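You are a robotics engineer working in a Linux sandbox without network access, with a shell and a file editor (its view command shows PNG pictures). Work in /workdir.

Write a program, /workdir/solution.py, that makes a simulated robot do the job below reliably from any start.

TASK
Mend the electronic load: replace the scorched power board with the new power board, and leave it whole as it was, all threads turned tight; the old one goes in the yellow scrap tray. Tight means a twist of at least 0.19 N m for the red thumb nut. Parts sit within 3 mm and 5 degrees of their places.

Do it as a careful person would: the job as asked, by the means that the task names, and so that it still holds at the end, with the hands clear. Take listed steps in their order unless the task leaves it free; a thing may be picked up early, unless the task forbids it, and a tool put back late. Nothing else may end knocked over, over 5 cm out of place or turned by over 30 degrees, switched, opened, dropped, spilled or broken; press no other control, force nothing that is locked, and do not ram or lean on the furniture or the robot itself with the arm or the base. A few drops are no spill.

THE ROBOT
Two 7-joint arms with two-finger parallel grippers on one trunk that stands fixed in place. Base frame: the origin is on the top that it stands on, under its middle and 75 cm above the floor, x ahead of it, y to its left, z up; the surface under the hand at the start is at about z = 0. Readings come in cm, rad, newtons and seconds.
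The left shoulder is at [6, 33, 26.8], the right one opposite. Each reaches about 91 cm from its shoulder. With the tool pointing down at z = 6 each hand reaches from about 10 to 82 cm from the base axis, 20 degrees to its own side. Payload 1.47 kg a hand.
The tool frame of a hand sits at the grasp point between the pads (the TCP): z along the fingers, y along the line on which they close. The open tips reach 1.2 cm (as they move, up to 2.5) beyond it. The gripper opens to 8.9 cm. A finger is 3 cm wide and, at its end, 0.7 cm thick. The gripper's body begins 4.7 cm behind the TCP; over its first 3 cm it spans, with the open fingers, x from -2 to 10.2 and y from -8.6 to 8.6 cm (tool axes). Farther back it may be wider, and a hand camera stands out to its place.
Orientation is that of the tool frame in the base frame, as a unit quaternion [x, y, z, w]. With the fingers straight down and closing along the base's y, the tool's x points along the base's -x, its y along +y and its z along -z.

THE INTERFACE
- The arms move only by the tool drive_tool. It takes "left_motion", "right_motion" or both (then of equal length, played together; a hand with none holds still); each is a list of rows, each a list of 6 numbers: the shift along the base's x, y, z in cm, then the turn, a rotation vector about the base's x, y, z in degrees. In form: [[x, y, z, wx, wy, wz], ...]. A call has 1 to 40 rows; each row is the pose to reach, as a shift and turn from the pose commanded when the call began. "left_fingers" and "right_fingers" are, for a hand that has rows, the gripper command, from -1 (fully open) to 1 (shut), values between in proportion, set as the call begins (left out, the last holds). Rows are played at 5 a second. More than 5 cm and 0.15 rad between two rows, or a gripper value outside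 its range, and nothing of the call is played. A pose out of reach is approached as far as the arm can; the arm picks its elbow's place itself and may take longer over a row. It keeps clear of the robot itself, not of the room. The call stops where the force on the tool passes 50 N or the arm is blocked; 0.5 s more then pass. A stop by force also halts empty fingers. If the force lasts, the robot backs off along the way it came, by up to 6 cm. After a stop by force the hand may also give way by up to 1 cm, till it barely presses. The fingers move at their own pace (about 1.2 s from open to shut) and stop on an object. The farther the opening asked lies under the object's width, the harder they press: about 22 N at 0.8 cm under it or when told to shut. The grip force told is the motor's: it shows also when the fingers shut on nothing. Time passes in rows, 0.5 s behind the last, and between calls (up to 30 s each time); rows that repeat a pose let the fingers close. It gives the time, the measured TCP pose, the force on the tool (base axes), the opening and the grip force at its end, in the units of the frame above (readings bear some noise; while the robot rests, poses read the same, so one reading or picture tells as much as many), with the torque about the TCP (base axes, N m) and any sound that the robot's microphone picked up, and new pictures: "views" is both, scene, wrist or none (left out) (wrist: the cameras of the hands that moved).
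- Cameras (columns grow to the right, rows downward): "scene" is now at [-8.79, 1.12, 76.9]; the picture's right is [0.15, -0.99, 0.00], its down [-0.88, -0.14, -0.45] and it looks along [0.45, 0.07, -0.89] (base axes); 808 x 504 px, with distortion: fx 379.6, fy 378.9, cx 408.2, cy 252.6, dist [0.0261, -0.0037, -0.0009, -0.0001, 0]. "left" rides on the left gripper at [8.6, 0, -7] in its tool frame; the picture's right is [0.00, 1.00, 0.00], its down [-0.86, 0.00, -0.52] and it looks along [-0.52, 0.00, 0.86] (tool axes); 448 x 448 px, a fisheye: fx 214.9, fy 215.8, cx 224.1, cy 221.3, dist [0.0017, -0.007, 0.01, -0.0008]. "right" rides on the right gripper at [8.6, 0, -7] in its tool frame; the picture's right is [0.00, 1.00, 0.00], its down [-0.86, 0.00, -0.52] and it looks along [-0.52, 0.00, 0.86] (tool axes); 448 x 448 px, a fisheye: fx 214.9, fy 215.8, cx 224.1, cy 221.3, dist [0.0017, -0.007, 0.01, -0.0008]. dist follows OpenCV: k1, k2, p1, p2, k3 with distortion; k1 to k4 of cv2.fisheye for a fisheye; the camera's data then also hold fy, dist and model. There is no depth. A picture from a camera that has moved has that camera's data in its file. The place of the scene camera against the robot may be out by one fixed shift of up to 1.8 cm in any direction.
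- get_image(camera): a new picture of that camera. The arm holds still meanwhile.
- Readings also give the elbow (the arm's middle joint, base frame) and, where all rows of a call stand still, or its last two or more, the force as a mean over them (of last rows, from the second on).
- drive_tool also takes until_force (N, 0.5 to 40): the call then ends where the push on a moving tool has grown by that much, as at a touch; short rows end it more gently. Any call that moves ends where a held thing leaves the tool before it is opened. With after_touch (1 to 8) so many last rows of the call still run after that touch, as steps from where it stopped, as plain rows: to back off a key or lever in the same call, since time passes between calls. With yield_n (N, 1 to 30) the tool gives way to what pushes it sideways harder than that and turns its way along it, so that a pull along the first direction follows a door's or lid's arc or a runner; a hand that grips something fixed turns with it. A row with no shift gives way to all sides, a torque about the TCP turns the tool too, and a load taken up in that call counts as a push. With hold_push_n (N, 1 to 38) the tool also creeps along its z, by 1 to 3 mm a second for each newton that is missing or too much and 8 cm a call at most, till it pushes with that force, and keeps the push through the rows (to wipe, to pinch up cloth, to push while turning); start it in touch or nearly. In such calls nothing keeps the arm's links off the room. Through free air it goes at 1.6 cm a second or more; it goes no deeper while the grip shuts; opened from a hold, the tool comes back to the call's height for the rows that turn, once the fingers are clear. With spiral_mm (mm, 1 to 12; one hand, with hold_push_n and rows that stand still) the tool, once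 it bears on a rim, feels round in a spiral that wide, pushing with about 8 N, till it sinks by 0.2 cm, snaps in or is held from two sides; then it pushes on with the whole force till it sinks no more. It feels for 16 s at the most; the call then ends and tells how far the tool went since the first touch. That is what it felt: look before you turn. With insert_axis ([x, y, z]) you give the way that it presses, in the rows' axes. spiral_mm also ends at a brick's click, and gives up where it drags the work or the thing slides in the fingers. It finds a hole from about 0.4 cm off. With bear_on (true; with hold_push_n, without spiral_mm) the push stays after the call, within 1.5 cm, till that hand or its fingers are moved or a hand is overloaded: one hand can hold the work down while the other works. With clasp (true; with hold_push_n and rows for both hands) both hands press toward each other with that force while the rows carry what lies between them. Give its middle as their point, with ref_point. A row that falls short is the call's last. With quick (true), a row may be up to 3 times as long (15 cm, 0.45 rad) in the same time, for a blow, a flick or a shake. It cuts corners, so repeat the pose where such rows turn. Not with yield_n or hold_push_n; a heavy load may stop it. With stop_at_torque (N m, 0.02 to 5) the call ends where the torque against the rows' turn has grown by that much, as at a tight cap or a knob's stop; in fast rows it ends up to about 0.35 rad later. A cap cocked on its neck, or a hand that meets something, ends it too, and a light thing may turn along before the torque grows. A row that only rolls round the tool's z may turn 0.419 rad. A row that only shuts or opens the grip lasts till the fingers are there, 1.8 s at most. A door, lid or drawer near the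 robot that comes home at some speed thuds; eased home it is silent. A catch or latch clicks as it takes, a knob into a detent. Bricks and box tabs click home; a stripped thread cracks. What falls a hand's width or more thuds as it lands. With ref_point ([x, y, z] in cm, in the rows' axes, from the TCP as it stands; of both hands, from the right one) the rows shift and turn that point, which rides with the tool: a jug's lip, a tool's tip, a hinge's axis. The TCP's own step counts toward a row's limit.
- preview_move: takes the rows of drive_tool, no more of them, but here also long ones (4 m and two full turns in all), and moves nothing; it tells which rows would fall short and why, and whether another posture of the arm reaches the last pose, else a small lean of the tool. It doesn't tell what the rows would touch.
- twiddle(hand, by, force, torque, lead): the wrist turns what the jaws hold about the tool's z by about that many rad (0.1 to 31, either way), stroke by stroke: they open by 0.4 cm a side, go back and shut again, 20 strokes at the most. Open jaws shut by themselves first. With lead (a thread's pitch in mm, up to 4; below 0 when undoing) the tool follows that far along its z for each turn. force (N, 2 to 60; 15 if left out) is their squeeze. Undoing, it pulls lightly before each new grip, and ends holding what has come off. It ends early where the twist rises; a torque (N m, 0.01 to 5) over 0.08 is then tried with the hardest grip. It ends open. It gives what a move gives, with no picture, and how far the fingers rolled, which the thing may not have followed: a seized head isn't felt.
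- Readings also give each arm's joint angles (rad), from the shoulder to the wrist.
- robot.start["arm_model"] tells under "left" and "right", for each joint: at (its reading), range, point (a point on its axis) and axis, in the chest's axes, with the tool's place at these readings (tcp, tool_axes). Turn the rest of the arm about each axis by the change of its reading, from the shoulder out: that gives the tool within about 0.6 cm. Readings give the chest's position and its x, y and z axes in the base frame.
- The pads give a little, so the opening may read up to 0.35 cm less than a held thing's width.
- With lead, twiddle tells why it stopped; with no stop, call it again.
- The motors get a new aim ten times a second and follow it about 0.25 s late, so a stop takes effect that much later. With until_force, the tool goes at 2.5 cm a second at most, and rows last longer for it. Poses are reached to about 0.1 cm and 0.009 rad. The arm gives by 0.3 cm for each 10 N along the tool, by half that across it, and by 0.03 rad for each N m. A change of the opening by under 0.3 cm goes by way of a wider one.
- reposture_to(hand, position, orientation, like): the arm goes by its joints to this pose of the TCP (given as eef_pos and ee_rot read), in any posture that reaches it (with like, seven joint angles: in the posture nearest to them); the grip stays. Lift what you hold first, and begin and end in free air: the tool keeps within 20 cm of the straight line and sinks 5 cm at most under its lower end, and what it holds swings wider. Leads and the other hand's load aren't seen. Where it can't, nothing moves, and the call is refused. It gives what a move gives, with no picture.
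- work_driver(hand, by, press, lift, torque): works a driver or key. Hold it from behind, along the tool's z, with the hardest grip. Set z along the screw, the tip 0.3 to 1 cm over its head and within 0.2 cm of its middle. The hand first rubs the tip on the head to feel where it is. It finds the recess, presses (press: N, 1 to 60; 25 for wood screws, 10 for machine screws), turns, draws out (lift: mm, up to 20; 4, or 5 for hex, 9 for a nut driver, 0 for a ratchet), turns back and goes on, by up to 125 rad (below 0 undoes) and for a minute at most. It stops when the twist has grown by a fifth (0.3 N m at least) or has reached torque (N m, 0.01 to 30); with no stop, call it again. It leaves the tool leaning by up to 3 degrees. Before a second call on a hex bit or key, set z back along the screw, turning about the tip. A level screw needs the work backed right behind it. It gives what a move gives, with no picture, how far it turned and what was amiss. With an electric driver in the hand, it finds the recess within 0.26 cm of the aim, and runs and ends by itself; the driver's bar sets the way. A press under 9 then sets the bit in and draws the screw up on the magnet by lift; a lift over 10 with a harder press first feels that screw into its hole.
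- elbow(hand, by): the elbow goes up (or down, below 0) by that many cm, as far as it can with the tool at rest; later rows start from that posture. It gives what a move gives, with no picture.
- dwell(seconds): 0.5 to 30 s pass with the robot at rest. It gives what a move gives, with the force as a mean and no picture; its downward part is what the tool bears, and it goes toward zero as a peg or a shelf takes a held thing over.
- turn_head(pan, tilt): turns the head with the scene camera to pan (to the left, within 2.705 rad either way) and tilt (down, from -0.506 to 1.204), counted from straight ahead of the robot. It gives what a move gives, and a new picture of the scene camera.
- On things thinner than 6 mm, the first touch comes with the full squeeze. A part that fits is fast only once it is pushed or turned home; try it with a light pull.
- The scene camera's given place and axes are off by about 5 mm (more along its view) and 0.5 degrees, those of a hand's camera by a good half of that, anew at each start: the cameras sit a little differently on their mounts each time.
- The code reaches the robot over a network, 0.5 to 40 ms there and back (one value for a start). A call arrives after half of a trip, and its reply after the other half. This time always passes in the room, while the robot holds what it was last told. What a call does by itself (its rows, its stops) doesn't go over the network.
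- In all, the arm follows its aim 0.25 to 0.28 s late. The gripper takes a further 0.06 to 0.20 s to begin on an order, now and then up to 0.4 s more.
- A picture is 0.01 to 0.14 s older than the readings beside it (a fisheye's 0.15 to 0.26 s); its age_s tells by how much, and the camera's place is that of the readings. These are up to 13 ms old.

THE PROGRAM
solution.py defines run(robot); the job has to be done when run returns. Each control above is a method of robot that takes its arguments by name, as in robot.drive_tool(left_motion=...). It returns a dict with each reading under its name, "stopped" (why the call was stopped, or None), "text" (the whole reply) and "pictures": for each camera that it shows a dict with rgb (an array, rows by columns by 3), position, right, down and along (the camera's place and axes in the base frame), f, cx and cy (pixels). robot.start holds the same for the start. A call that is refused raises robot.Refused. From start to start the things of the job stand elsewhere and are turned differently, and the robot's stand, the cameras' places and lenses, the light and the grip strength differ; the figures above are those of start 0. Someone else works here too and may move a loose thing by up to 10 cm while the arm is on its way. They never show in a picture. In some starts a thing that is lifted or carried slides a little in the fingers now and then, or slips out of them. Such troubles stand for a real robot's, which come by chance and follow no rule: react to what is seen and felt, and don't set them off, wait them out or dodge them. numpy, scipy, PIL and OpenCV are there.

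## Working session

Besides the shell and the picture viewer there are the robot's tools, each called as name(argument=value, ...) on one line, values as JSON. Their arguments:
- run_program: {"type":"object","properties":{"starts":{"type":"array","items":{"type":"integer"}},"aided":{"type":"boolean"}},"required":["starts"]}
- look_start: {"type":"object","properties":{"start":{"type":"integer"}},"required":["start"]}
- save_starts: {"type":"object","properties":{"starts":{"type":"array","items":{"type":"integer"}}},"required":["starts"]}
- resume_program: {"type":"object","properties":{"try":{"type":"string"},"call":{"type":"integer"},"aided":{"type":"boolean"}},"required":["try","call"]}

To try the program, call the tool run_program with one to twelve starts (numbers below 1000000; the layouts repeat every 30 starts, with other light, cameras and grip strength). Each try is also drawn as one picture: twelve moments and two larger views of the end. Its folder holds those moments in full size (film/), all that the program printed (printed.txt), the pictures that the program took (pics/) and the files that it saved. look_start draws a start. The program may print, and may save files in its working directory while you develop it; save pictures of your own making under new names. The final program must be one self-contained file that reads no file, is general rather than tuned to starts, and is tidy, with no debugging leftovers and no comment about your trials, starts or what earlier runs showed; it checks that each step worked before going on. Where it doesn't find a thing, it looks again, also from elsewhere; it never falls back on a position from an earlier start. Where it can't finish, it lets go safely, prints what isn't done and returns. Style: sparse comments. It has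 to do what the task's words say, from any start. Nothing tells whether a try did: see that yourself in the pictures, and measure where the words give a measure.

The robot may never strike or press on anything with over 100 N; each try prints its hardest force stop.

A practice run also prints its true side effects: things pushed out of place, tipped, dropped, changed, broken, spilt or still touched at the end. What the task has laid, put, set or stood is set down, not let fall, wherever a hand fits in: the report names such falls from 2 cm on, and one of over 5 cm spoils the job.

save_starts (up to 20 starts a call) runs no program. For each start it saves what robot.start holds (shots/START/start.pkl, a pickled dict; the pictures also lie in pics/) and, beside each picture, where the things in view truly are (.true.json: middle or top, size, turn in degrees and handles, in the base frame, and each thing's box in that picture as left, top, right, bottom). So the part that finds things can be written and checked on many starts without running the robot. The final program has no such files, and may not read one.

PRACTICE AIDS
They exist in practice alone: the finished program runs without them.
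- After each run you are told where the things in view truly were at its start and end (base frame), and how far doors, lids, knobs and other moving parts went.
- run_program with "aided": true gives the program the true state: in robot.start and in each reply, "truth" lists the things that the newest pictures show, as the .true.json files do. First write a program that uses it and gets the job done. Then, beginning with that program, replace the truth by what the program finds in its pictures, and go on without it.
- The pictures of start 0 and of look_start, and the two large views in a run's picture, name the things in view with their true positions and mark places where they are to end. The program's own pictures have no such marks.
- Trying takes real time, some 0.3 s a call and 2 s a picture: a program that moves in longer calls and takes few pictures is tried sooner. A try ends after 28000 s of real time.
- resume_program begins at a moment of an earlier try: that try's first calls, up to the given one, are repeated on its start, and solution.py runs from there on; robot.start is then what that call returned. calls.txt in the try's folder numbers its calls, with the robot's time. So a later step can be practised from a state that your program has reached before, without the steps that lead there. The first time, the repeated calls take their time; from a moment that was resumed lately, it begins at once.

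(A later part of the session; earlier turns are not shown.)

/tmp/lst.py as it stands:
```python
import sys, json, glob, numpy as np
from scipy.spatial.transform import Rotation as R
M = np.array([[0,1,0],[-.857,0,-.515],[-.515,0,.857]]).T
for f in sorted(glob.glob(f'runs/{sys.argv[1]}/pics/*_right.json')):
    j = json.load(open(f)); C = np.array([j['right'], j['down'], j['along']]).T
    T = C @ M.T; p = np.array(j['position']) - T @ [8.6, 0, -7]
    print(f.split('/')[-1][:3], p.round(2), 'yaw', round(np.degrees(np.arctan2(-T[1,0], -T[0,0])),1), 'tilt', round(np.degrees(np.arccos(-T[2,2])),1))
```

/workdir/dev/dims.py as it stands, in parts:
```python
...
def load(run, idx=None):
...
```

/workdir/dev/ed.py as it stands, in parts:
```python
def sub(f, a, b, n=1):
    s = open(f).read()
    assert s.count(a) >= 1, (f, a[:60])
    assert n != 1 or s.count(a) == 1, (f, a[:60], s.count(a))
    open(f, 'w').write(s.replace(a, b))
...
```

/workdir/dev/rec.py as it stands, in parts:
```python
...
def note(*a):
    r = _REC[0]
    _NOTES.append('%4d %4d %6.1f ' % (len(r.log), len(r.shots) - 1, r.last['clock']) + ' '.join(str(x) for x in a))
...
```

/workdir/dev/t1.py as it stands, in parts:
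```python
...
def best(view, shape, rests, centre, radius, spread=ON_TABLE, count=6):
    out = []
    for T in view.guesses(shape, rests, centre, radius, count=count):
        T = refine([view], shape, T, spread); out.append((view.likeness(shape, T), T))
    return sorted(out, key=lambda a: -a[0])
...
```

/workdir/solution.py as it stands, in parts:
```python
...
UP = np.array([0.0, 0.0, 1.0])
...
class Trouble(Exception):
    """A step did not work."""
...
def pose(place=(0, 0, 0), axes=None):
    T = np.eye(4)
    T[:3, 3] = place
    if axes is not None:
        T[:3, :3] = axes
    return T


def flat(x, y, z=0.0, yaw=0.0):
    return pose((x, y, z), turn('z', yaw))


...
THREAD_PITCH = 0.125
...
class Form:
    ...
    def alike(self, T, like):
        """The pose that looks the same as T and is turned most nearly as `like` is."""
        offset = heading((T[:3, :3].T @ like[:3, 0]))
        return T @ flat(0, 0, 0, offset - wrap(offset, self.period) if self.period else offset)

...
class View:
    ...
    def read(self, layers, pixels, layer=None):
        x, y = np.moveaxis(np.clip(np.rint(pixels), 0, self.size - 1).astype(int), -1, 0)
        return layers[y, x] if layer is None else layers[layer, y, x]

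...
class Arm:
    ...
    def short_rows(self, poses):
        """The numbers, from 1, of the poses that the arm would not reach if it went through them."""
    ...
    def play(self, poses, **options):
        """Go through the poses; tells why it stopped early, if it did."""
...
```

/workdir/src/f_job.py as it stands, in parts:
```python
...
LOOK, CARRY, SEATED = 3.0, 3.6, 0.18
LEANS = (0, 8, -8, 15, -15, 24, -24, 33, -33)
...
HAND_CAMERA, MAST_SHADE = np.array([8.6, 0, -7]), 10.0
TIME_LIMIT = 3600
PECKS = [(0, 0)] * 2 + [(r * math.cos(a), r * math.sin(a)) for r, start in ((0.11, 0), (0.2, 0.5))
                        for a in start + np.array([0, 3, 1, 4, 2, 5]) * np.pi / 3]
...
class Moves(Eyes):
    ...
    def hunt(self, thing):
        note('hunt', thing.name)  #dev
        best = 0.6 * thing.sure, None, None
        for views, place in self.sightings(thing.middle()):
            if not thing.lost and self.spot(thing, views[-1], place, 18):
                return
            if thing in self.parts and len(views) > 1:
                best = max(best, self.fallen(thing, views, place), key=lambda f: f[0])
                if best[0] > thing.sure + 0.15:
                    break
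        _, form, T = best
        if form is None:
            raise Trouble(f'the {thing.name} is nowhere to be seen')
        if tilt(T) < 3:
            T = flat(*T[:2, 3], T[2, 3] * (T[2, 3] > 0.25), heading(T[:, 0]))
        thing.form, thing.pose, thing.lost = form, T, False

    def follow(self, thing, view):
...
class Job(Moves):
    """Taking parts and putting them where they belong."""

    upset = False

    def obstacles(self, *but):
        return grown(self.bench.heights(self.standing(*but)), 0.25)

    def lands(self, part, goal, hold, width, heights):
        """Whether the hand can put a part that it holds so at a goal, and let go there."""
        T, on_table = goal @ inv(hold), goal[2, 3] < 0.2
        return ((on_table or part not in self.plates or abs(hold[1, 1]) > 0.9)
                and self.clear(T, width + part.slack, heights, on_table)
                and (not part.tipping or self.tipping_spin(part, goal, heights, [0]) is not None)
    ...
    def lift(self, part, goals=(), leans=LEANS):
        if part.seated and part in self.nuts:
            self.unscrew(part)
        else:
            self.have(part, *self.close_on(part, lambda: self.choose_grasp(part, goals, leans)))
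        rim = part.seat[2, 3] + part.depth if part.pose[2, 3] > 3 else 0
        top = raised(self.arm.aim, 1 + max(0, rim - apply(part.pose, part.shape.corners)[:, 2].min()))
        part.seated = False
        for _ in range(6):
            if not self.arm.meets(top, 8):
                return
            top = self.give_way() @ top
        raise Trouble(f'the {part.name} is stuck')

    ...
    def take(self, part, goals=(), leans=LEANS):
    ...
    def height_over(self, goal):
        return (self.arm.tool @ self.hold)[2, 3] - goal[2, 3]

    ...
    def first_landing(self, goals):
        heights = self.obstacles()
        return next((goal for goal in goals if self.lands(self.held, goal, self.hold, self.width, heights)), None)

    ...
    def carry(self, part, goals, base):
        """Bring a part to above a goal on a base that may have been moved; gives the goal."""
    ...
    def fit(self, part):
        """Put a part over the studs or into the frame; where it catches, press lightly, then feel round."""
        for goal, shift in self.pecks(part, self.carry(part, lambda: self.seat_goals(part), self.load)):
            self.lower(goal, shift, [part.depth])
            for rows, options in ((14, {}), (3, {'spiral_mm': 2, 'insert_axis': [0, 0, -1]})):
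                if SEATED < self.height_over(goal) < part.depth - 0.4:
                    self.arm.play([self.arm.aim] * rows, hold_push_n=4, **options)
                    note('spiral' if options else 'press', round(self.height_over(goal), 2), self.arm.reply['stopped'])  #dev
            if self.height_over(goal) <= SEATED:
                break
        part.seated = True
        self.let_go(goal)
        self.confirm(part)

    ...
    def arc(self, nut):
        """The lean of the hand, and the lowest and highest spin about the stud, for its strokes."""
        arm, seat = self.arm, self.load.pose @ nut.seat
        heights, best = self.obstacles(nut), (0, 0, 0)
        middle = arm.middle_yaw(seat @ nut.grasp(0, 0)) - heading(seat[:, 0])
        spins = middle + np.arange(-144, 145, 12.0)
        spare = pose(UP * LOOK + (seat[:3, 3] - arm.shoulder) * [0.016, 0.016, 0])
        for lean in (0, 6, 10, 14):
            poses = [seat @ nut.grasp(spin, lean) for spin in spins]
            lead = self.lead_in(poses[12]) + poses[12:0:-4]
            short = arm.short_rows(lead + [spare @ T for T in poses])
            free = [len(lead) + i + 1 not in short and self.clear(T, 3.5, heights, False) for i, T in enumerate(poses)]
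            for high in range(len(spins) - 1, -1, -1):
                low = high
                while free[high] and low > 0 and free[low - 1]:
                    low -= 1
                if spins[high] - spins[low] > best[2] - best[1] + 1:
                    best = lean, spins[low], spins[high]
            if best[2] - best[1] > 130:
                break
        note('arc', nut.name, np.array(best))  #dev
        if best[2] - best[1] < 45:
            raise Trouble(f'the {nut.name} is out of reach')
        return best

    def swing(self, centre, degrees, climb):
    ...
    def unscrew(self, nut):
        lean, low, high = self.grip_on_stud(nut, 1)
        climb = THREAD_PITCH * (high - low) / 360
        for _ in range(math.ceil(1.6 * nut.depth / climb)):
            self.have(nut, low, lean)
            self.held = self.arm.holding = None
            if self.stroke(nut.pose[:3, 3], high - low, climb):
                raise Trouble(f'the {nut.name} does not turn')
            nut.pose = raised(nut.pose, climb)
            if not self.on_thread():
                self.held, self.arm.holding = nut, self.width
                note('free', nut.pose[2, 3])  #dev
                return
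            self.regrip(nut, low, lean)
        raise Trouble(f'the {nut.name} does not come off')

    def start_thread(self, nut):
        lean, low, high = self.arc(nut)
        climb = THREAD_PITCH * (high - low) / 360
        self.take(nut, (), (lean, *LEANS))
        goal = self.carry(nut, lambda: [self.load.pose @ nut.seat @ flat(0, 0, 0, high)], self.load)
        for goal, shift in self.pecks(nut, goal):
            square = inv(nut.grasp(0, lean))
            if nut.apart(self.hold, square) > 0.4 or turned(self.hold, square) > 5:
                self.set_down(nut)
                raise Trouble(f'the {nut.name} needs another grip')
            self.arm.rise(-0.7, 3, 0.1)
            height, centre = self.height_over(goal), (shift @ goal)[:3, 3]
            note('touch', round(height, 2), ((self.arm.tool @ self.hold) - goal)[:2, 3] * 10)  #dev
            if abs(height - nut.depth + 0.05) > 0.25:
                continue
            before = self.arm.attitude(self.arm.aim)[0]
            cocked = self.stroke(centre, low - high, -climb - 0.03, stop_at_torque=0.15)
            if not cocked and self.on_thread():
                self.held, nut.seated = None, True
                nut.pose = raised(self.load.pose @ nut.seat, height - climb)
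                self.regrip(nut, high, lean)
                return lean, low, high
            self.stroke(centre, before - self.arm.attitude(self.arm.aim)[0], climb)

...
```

```bash
cd /workdir; for r in runs/0{28,29,31}_start*; do echo $r $(grep -h "lower heat sink\|spiral\|TROUBLE heat" $r/notes.txt | awk '{printf "%s | ", substr($0,19,60)}' | cut -c1-400); done; python3 /tmp/lst.py 035_start401 | sed -n 26,56p
```

```text
runs/028_start122 ower heat sink True -0.03 [0.66 0.02] | ROUBLE heat sink it slipped out of the fingers | ower heat sink True 4.0 [0.34 1.08] | ower heat sink True 2.95 [-0.33 -0.01] | piral 0.03 stopped in row 3 (right hand): it sank and bears | piral 0.02 stopped in row 3 (right hand): it sank and bears |
runs/028_start125 ower heat sink True -0.04 [-0.11 -0.13] | ower heat sink True 2.95 [0.16 0.51] | piral 0.08 stopped in row 3 (right hand): it sank and bears | piral 0.02 stopped in row 3 (right hand): it sank and bears |
runs/028_start126 ower heat sink True -0.03 [-0.36 0.26] | ower heat sink True 2.92 [-1.08 -0.42] | piral 0.01 stopped in row 3 (right hand): it sank and bears | piral 0.02 stopped in row 3 (right hand): it sank and bears |
runs/028_start133 ower heat sink True -0.02 [0.45 0.77] | ower heat sink True 2.89 [0.31 0.39] | piral -0.03 None | ROUBLE heat sink the hand did not get where it was sent | ower heat sink True 2.96 [-0.16 0.21] | piral -0.01 stopped in row 3 (right hand): it sank and bears | piral 0.0 stopped in row 3 (right hand): it sank and bears a |
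runs/028_start138 ower heat sink True 0.0 [0.23 1.27] | ower heat sink True 3.65 [0.06 0.63] | ower heat sink True 3.68 [0.37 0.53] | ower heat sink True 2.93 [0.63 0.58] | piral -0.01 stopped in row 3 (right hand): it sank and bears |
runs/028_start139 ower heat sink True -0.02 [0.79 0.52] | ower heat sink True 4.05 [0.02 0.3 ] | ower heat sink True 4.02 [0.33 0.26] | ower heat sink True 4.03 [1.53 0.34] | ower heat sink True 2.94 [-1.34 0.7 ] | piral 0.02 stopped in row 3 (right hand): it sank and bears |
runs/028_start141 ower heat sink True 0.19 [0.3 0.79] | ower heat sink True 2.92 [ 0.32 -0.07] | piral -0.04 None | ROUBLE heat sink the hand did not get where it was sent | ower heat sink True 2.89 [0.45 1.42] | piral 0.13 stopped in row 3 (right hand): it sank and bears | piral 0.02 stopped in row 3 (right hand): it sank and bears | piral 0.02 stopped in row 3 (right hand): it sank and bears |
runs/028_start144 ower heat sink True -0.01 [ 1.77 -0.99] | ower heat sink True 2.96 [-0.91 -0.92] | piral 0.04 stopped in row 3 (right hand): it sank and bears | piral 0.03 stopped in row 3 (right hand): it sank and bears |
runs/028_start145 ower heat sink True -0.02 [-0.15 0.6 ] | ower heat sink True 2.87 [0.32 0.35] | piral 0.03 stopped in row 3 (right hand): it sank and bears | piral 0.04 stopped in row 3 (right hand): it sank and bears |
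runs/028_start146 ROUBLE heat sink it slipped out of the fingers | ower heat sink True 0.01 [0.29 1.25] | ower heat sink True 3.94 [-0.32 -0.13] | ower heat sink True 2.91 [-0.24 0.55] | piral -0.01 None | ROUBLE heat sink the hand did not get where it was sent | ower heat sink True 0.47 [-0.14 -0.52] | piral -0.06 None | ROUBLE heat sink the hand did not get where it was sent | ower heat sink True 2.9 [-0.02 0.6
runs/028_start148 ROUBLE heat sink it slipped out of the fingers | ower heat sink True 0.02 [-0.15 0.13] | ower heat sink True 0.01 [0.32 0.73] |
runs/028_start149 ower heat sink True 0.0 [0.58 1.45] | ower heat sink True 0.02 [ 0.17 -0.39] | piral 0.03 None | piral -0.0 stopped in row 3 (right hand): it sank and bears | piral 0.01 stopped in row 3 (right hand): it sank and bears |
runs/029_start150 ower heat sink True -0.03 [-0.05 0.33] | ower heat sink True 2.97 [-0.12 0.8 ] | piral 0.01 None |
runs/029_start151 ower heat sink True -0.02 [1.33 0.93] | ower heat sink True 2.9 [-0.06 -0.45] | piral -0.06 None |
runs/029_start153 ower heat sink True -0.03 [-0.04 0.66] | ower heat sink True 0.01 [-0.28 0.72] |
runs/029_start154 ower heat sink True -0.02 [0.85 0.83] | ower heat sink True 0.04 [-0.49 0.14] | piral 0.02 stopped in row 3 (right hand): it sank and bears | piral 0.02 stopped in row 3 (right hand): it sank and bears |
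runs/029_start157 ower heat sink True -0.01 [-0.09 0.68] | ower heat sink True 0.02 [-0.06 0.9 ] | piral 0.01 stopped in row 3 (right hand): it sank and bears |
runs/029_start158 ower heat sink True -0.03 [0.24 0.56] | ower heat sink True 2.92 [0.52 0.36] | piral 0.03 stopped in row 3 (right hand): it sank and bears | piral -0.08 stopped in row 3 (right hand): it sank and bears |
runs/029_start159 ower heat sink True -0.04 [ 0.65 -0.41] | ower heat sink True 2.86 [-0.05 0.52] | piral 0.02 stopped in row 3 (right hand): it sank and bears |
runs/029_start160 ower heat sink True -0.03 [0.2 0.3] | ower heat sink True 3.77 [ 0.31 -0.07] | ower heat sink True 3.92 [-0.07 0.25] | ower heat sink True 0.61 [0.49 0.56] | piral 0.56 None | ower heat sink True 4.02 [ 0.08 -1.18] | ROUBLE heat sink the hand did not get where it was sent | ower heat sink True 0.05 [0.76 1. ] | piral -0.14 stopped in row 3 (right hand): it sank and bears |
runs/029_start161 ower heat sink True -0.04 [0.89 0.37] | ower heat sink True 2.92 [ 0.27 -0.34] | piral 0.04 stopped in row 3 (right hand): it sank and bears |
runs/029_start162 ower heat sink True -0.03 [0.26 0.4 ] | ower heat sink True 2.96 [0.31 0.74] | piral 0.0 stopped in row 3 (right hand): it sank and bears a |
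runs/029_start166 ower heat sink True -0.01 [-0.1 0.31] | ower heat sink True 2.94 [-0.48 0.17] | piral 0.02 stopped in row 3 (right hand): it sank and bears | piral 0.0 stopped in row 3 (right hand): it sank and bears a |
runs/029_start167 ower heat sink True -0.01 [-0.12 0.83] | ower heat sink True 0.04 [0.43 0.66] |
runs/031_start164 ower heat sink True -0.03 [ 0.24 -0.13] | ower heat sink True 2.94 [ 0.51 -0.54] | piral 0.11 stopped in row 3 (right hand): it sank and bears | piral 0.05 stopped in row 3 (right hand): it sank and bears |
runs/031_start165 ower heat sink True -0.02 [-0.3 0.23] | ower heat sink True 2.95 [0.04 0.17] | piral 0.03 stopped in row 3 (right hand): it sank and bears |
runs/031_start170 ower heat sink True 0.01 [ 0.38 -0.1 ] | ower heat sink True 2.93 [0.41 0.07] | piral 0.04 stopped in row 3 (right hand): it sank and bears |
runs/031_start172 ower heat sink True -0.02 [0.59 0.37] | ower heat sink True 2.95 [0.07 0.04] | piral 0.2 stopped in row 3 (right hand): it sank and bears a | ower heat sink True 2.91 [0.06 0.47] | piral -0.05 None | ROUBLE heat sink the hand did not get where it was sent | ower heat sink True 0.02 [0.55 0.35] | piral 0.02 stopped in row 3 (right hand): it sank and bears | piral 0.02 stopped in row 3 (right hand)
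runs/031_start176 ower heat sink True 0.02 [0.58 0.27] | ower heat sink True 2.93 [0.02 0.39] | piral 0.01 stopped in row 3 (right hand): it sank and bears | piral 0.03 None |
runs/031_start177 ower heat sink True 0.05 [-0.57 -0.48] | ower heat sink True 0.01 [0.83 0.12] |
runs/031_start181 ower heat sink True -0.02 [0.16 0.8 ] | ower heat sink True 0.01 [0.58 0.01] | piral 0.02 stopped in row 3 (right hand): it sank and bears |
runs/031_start187 ower heat sink True -0.01 [0.15 0.54] | ower heat sink True 2.89 [0.02 0.18] | piral 0.03 stopped in row 3 (right hand): it sank and bears | piral 0.03 stopped in row 3 (right hand): it sank and bears |
runs/031_start190 ower heat sink True -0.02 [0.01 0.23] | ower heat sink True 4.0 [-0.65 -0.5 ] | ower heat sink True 2.93 [ 0.15 -0.39] | piral 0.02 stopped in row 3 (right hand): it sank and bears | piral 0.0 stopped in row 3 (right hand): it sank and bears a |
runs/031_start191 ower heat sink True -0.01 [-0.1 -0.04] | ower heat sink True 0.03 [-0. 0.35] |
runs/031_start197 ower heat sink True 0.01 [ 0.2 -0.19] |
runs/031_start203 ower heat sink True -0.02 [ 0.61 -0.06] | ower heat sink True 2.95 [0.27 0.54] | piral -0.0 stopped in row 3 (right hand): it sank and bears |
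302 [33.39 18.96 10.98] yaw -0.3 tilt 0.9
310 [41.2   3.99  7.23] yaw -0.4 tilt 1.1
317 [41.48  3.96  6.67] yaw -0.4 tilt 1.0
333 [16.26 22.7   6.56] yaw 132.4 tilt 8.1
342 [33.79 18.82  9.56] yaw 179.4 tilt 8.0
348 [33.71 18.95 11.11] yaw 179.9 tilt 8.3
354 [25.07 10.13  6.61] yaw -0.8 tilt 1.1
363 [37.52 19.03 13.81] yaw -0.4 tilt 1.2
370 [37.59 18.78 13.94] yaw -0.3 tilt 4.4
392 [37.64 18.75 14.01] yaw -0.5 tilt 4.5
409 [37.68 19.03 13.83] yaw -0.1 tilt 1.3
424 [37.45 19.01 13.75] yaw -1.2 tilt 1.2
431 [25.04  9.86  7.21] yaw -0.7 tilt 1.1
437 [25.19  9.86  6.73] yaw -0.7 tilt 1.2
443 [28.72 13.79 16.09] yaw -19.9 tilt 1.1
447 [20.39  9.66 15.97] yaw -109.8 tilt 1.0
452 [25.18 10.2   6.54] yaw -0.9 tilt 0.9
460 [37.55 18.79 13.7 ] yaw -0.9 tilt 1.1
468 [37.46 19.13 13.59] yaw -0.5 tilt 4.5
477 [37.48 19.05 11.65] yaw -0.8 tilt 1.0
482 [26.04 -0.03  6.56] yaw -40.2 tilt 1.0
490 [37.33 13.26 13.71] yaw -90.6 tilt 0.9
498 [37.51 13.3  12.23] yaw -90.7 tilt 1.1
504 [25.84 20.05  6.47] yaw -40.6 tilt 1.2
512 [37.58 24.5  13.79] yaw -90.2 tilt 1.2
517 [37.58 24.28 13.67] yaw -90.2 tilt 1.1
527 [37.25 23.97 12.3 ] yaw -90.2 tilt 3.2
532 [17.82  6.15  6.07] yaw -1.0 tilt 1.0
540 [37.31 18.96 13.33] yaw -0.1 tilt 1.1
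545 [37.26 18.79 13.24] yaw -0.1 tilt 1.0
551 [37.29 18.76 14.21] yaw -0.0 tilt 1.2
```

```bash
cd /workdir; cat > /tmp/e2.py <<'EOF'
exec(open('dev/ed.py').read())
sub(F, '''        """Put a part over the studs or into the frame; where it catches, press lightly, then feel round."""''',
 '''        """Put a part on its seat, over the studs or into the frame; where it catches, feel round."""''')
sub(F, '''            for rows, options in ((14, {}), (3, {'spiral_mm': 2, 'insert_axis': [0, 0, -1]})):
                if SEATED < self.height_over(goal) < part.depth - 0.4:
                    self.arm.play([self.arm.aim] * rows, hold_push_n=4, **options)
                    note('spiral' if options else 'press', round(self.height_over(goal), 2), self.arm.reply['stopped'])  #dev
''', '''            if SEATED < self.height_over(goal) < part.depth - 0.4:
                self.arm.play([self.arm.aim] * 3, hold_push_n=4, spiral_mm=2, insert_axis=[0, 0, -1])
                note('spiral', round(self.height_over(goal), 2), self.arm.reply['stopped'])  #dev
''')
sub(F, '''        """The lean of the hand, and the lowest and highest spin about the stud, for its strokes."""''',
 '''        """The hand's lean, and its lowest and highest spin about the stud; the strokes shorten with each setback."""''')
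sub(F, '''        spare = pose(UP * LOOK + (seat[:3, 3] - arm.shoulder) * [0.016, 0.016, 0])
''', '''        shifts = pose(UP * LOOK), pose(UP * LOOK + (seat[:3, 3] - arm.shoulder) * [0.016, 0.016, 0])
''')
sub(F, '''            short = arm.short_rows(lead + [spare @ T for T in poses])
''', '''            short = {row for shift in shifts for row in arm.short_rows(lead + [shift @ T for T in poses])}
''')
sub(F, '''        if best[2] - best[1] < 45:
            raise Trouble(f'the {nut.name} is out of reach')
        return best
''', '''        lean, low, high = best
        if high - low < SHORTEST_STROKE:
            raise Trouble(f'the {nut.name} is out of reach')
        trim = min(8 * self.setbacks, (high - low - SHORTEST_STROKE) / 3)
        return lean, low + trim, high - trim
''')
sub(F, '''        climb = THREAD_PITCH * (high - low) / 360
        self.take(nut, (), (lean, *LEANS))
        goal = self.carry(nut, lambda: [self.load.pose @ nut.seat @ flat(0, 0, 0, high)], self.load)
''', '''        self.take(nut, (), (lean, *LEANS))
        high = next((spin for spin in np.arange(high, low + SHORTEST_STROKE, -12)
                     if self.first_landing([self.load.pose @ nut.seat @ flat(0, 0, 0, spin)]) is not None), high)
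        climb = THREAD_PITCH * (high - low) / 360
        goal = self.carry(nut, lambda: [self.load.pose @ nut.seat @ flat(0, 0, 0, high)], self.load)
''')
sub(F, "TIME_LIMIT = 3600\n", "SHORTEST_STROKE = 45\nTIME_LIMIT = 3600\n")
sub(F, "    upset = False\n\n", "    upset, setbacks = False, 0\n\n")
sub(F, '''        for _ in range(6):
            if self.arm.reply['clock'] > TIME_LIMIT:
                break
''', '''        for count in range(6):
            if self.arm.reply['clock'] > TIME_LIMIT:
                break
            self.setbacks = count
''')
sub(F, '''        thing.form, thing.pose, thing.lost = form, T, False
''', '''        thing.form, thing.pose, thing.lost = form, form.alike(T, thing.pose), False
''')
EOF
python3 /tmp/e2.py; diff <(sed -n '/def fit/,/self.confirm/p' /tmp/src_029/f_job.py) <(sed -n '/def fit/,/self.confirm/p' src/f_job.py); python3 dev/build.py dev; timeout 300 python3 dev/mock.py 016_start47 fall 2>&1 | tail -7; timeout 300 python3 dev/mock.py 015_start31 2>&1 | tail -3; python3 dev/build.py; awk 'length>120{print FILENAME": "FNR": "length}' solution.py; grep -c "note(" solution.py; cp solution.py /tmp/solution_036.py; rm -rf /tmp/src_036; cp -r src /tmp/src_036; cat > /tmp/cnt.py <<'EOF'
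import sys
for r in sys.argv[1:]:
    L = [l.split() for l in open(f'runs/{r}/calls.txt')]
    print(r, ' '.join(f"{l[3][0]}{float(l[1]) - float(p[1]):.1f}" for p, l in zip(L[28:62], L[29:63])))
EOF
python3 /tmp/cnt.py 035_start407 035_start413 031_start197 031_start203 029_start167
```

```text
2c2
<         """Put a part on its seat, over the studs or into the frame; where it catches on a stud, feel round."""
---
>         """Put a part on its seat, over the studs or into the frame; where it catches, feel round."""
4c4,5
<             if SEATED < self.lower(goal, shift, [part.depth]) < part.depth - 0.4:
---
>             self.lower(goal, shift, [part.depth])
>             if SEATED < self.height_over(goal) < part.depth - 0.4:
1841 lines
left nut: it slipped out of the fingers
right nut: it slipped out of the fingers
left spacer: it slipped out of the fingers
heat sink: it slipped out of the fingers
The load is mended.
016_start47 clock 1023 calls 726 cpu 7
The load is mended.
015_start31 clock 744 calls 498 cpu 6
1749 lines
0
035_start407 g0.0 p0.6 p0.0 d4.0 g0.0 d1.2 d1.9 d1.2 d2.1 d0.9 d1.3 d0.9 d2.2 d1.5 d1.3 d2.2 d0.9 d1.2 d0.9 d2.2 d1.5 d1.1 d2.2 d1.3 d1.4 d1.1 d2.2 d1.5 d1.1 d2.2 d0.9 d1.3 d1.1 d2.2
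035_start413 d4.0 g0.0 d1.2 d2.0 d1.3 d2.2 d0.9 d1.6 d2.0 d2.1 d1.6 d1.4 d2.1 d1.0 d1.5 d1.3 d2.2 d1.5 d1.2 d2.1 d1.0 d1.7 d1.0 d2.1 d1.6 d1.3 d2.2 d1.1 d1.5 d1.2 d2.9 d2.4 d1.3 d2.2
031_start197 g0.0 p0.5 p0.0 d4.0 g0.0 d1.2 d1.9 d1.3 d2.2 d0.9 d1.2 d1.1 d2.2 d1.5 d1.3 d2.2 d1.0 d1.5 d1.9 d2.2 d1.5 d1.1 d2.1 d1.1 d1.4 d2.3 d2.1 d1.6 d1.3 d2.1 d1.1 d1.3 d1.2 d2.1
031_start203 g0.0 d1.2 d1.9 d1.4 d2.1 d1.2 d1.1 d1.1 d2.1 d1.8 d1.1 d2.1 d1.2 d1.0 d1.3 d2.3 d1.7 d1.3 d2.3 d1.1 d1.1 d1.1 d2.2 d1.7 d1.1 d2.1 d1.2 d1.2 d0.9 d2.1 d1.8 d1.1 d2.1 d1.2
029_start167 g0.0 p0.5 p0.1 d3.9 g0.0 d1.2 d1.9 d1.4 d2.1 d1.1 d1.3 d1.2 d2.1 d1.5 d1.4 d2.1 d0.9 d1.4 d1.2 d2.3 d1.5 d1.3 d2.2 d0.9 d1.4 d1.5 d2.1 d1.6 d1.1 d2.1 d1.0 d1.4 d1.0 d2.2
```

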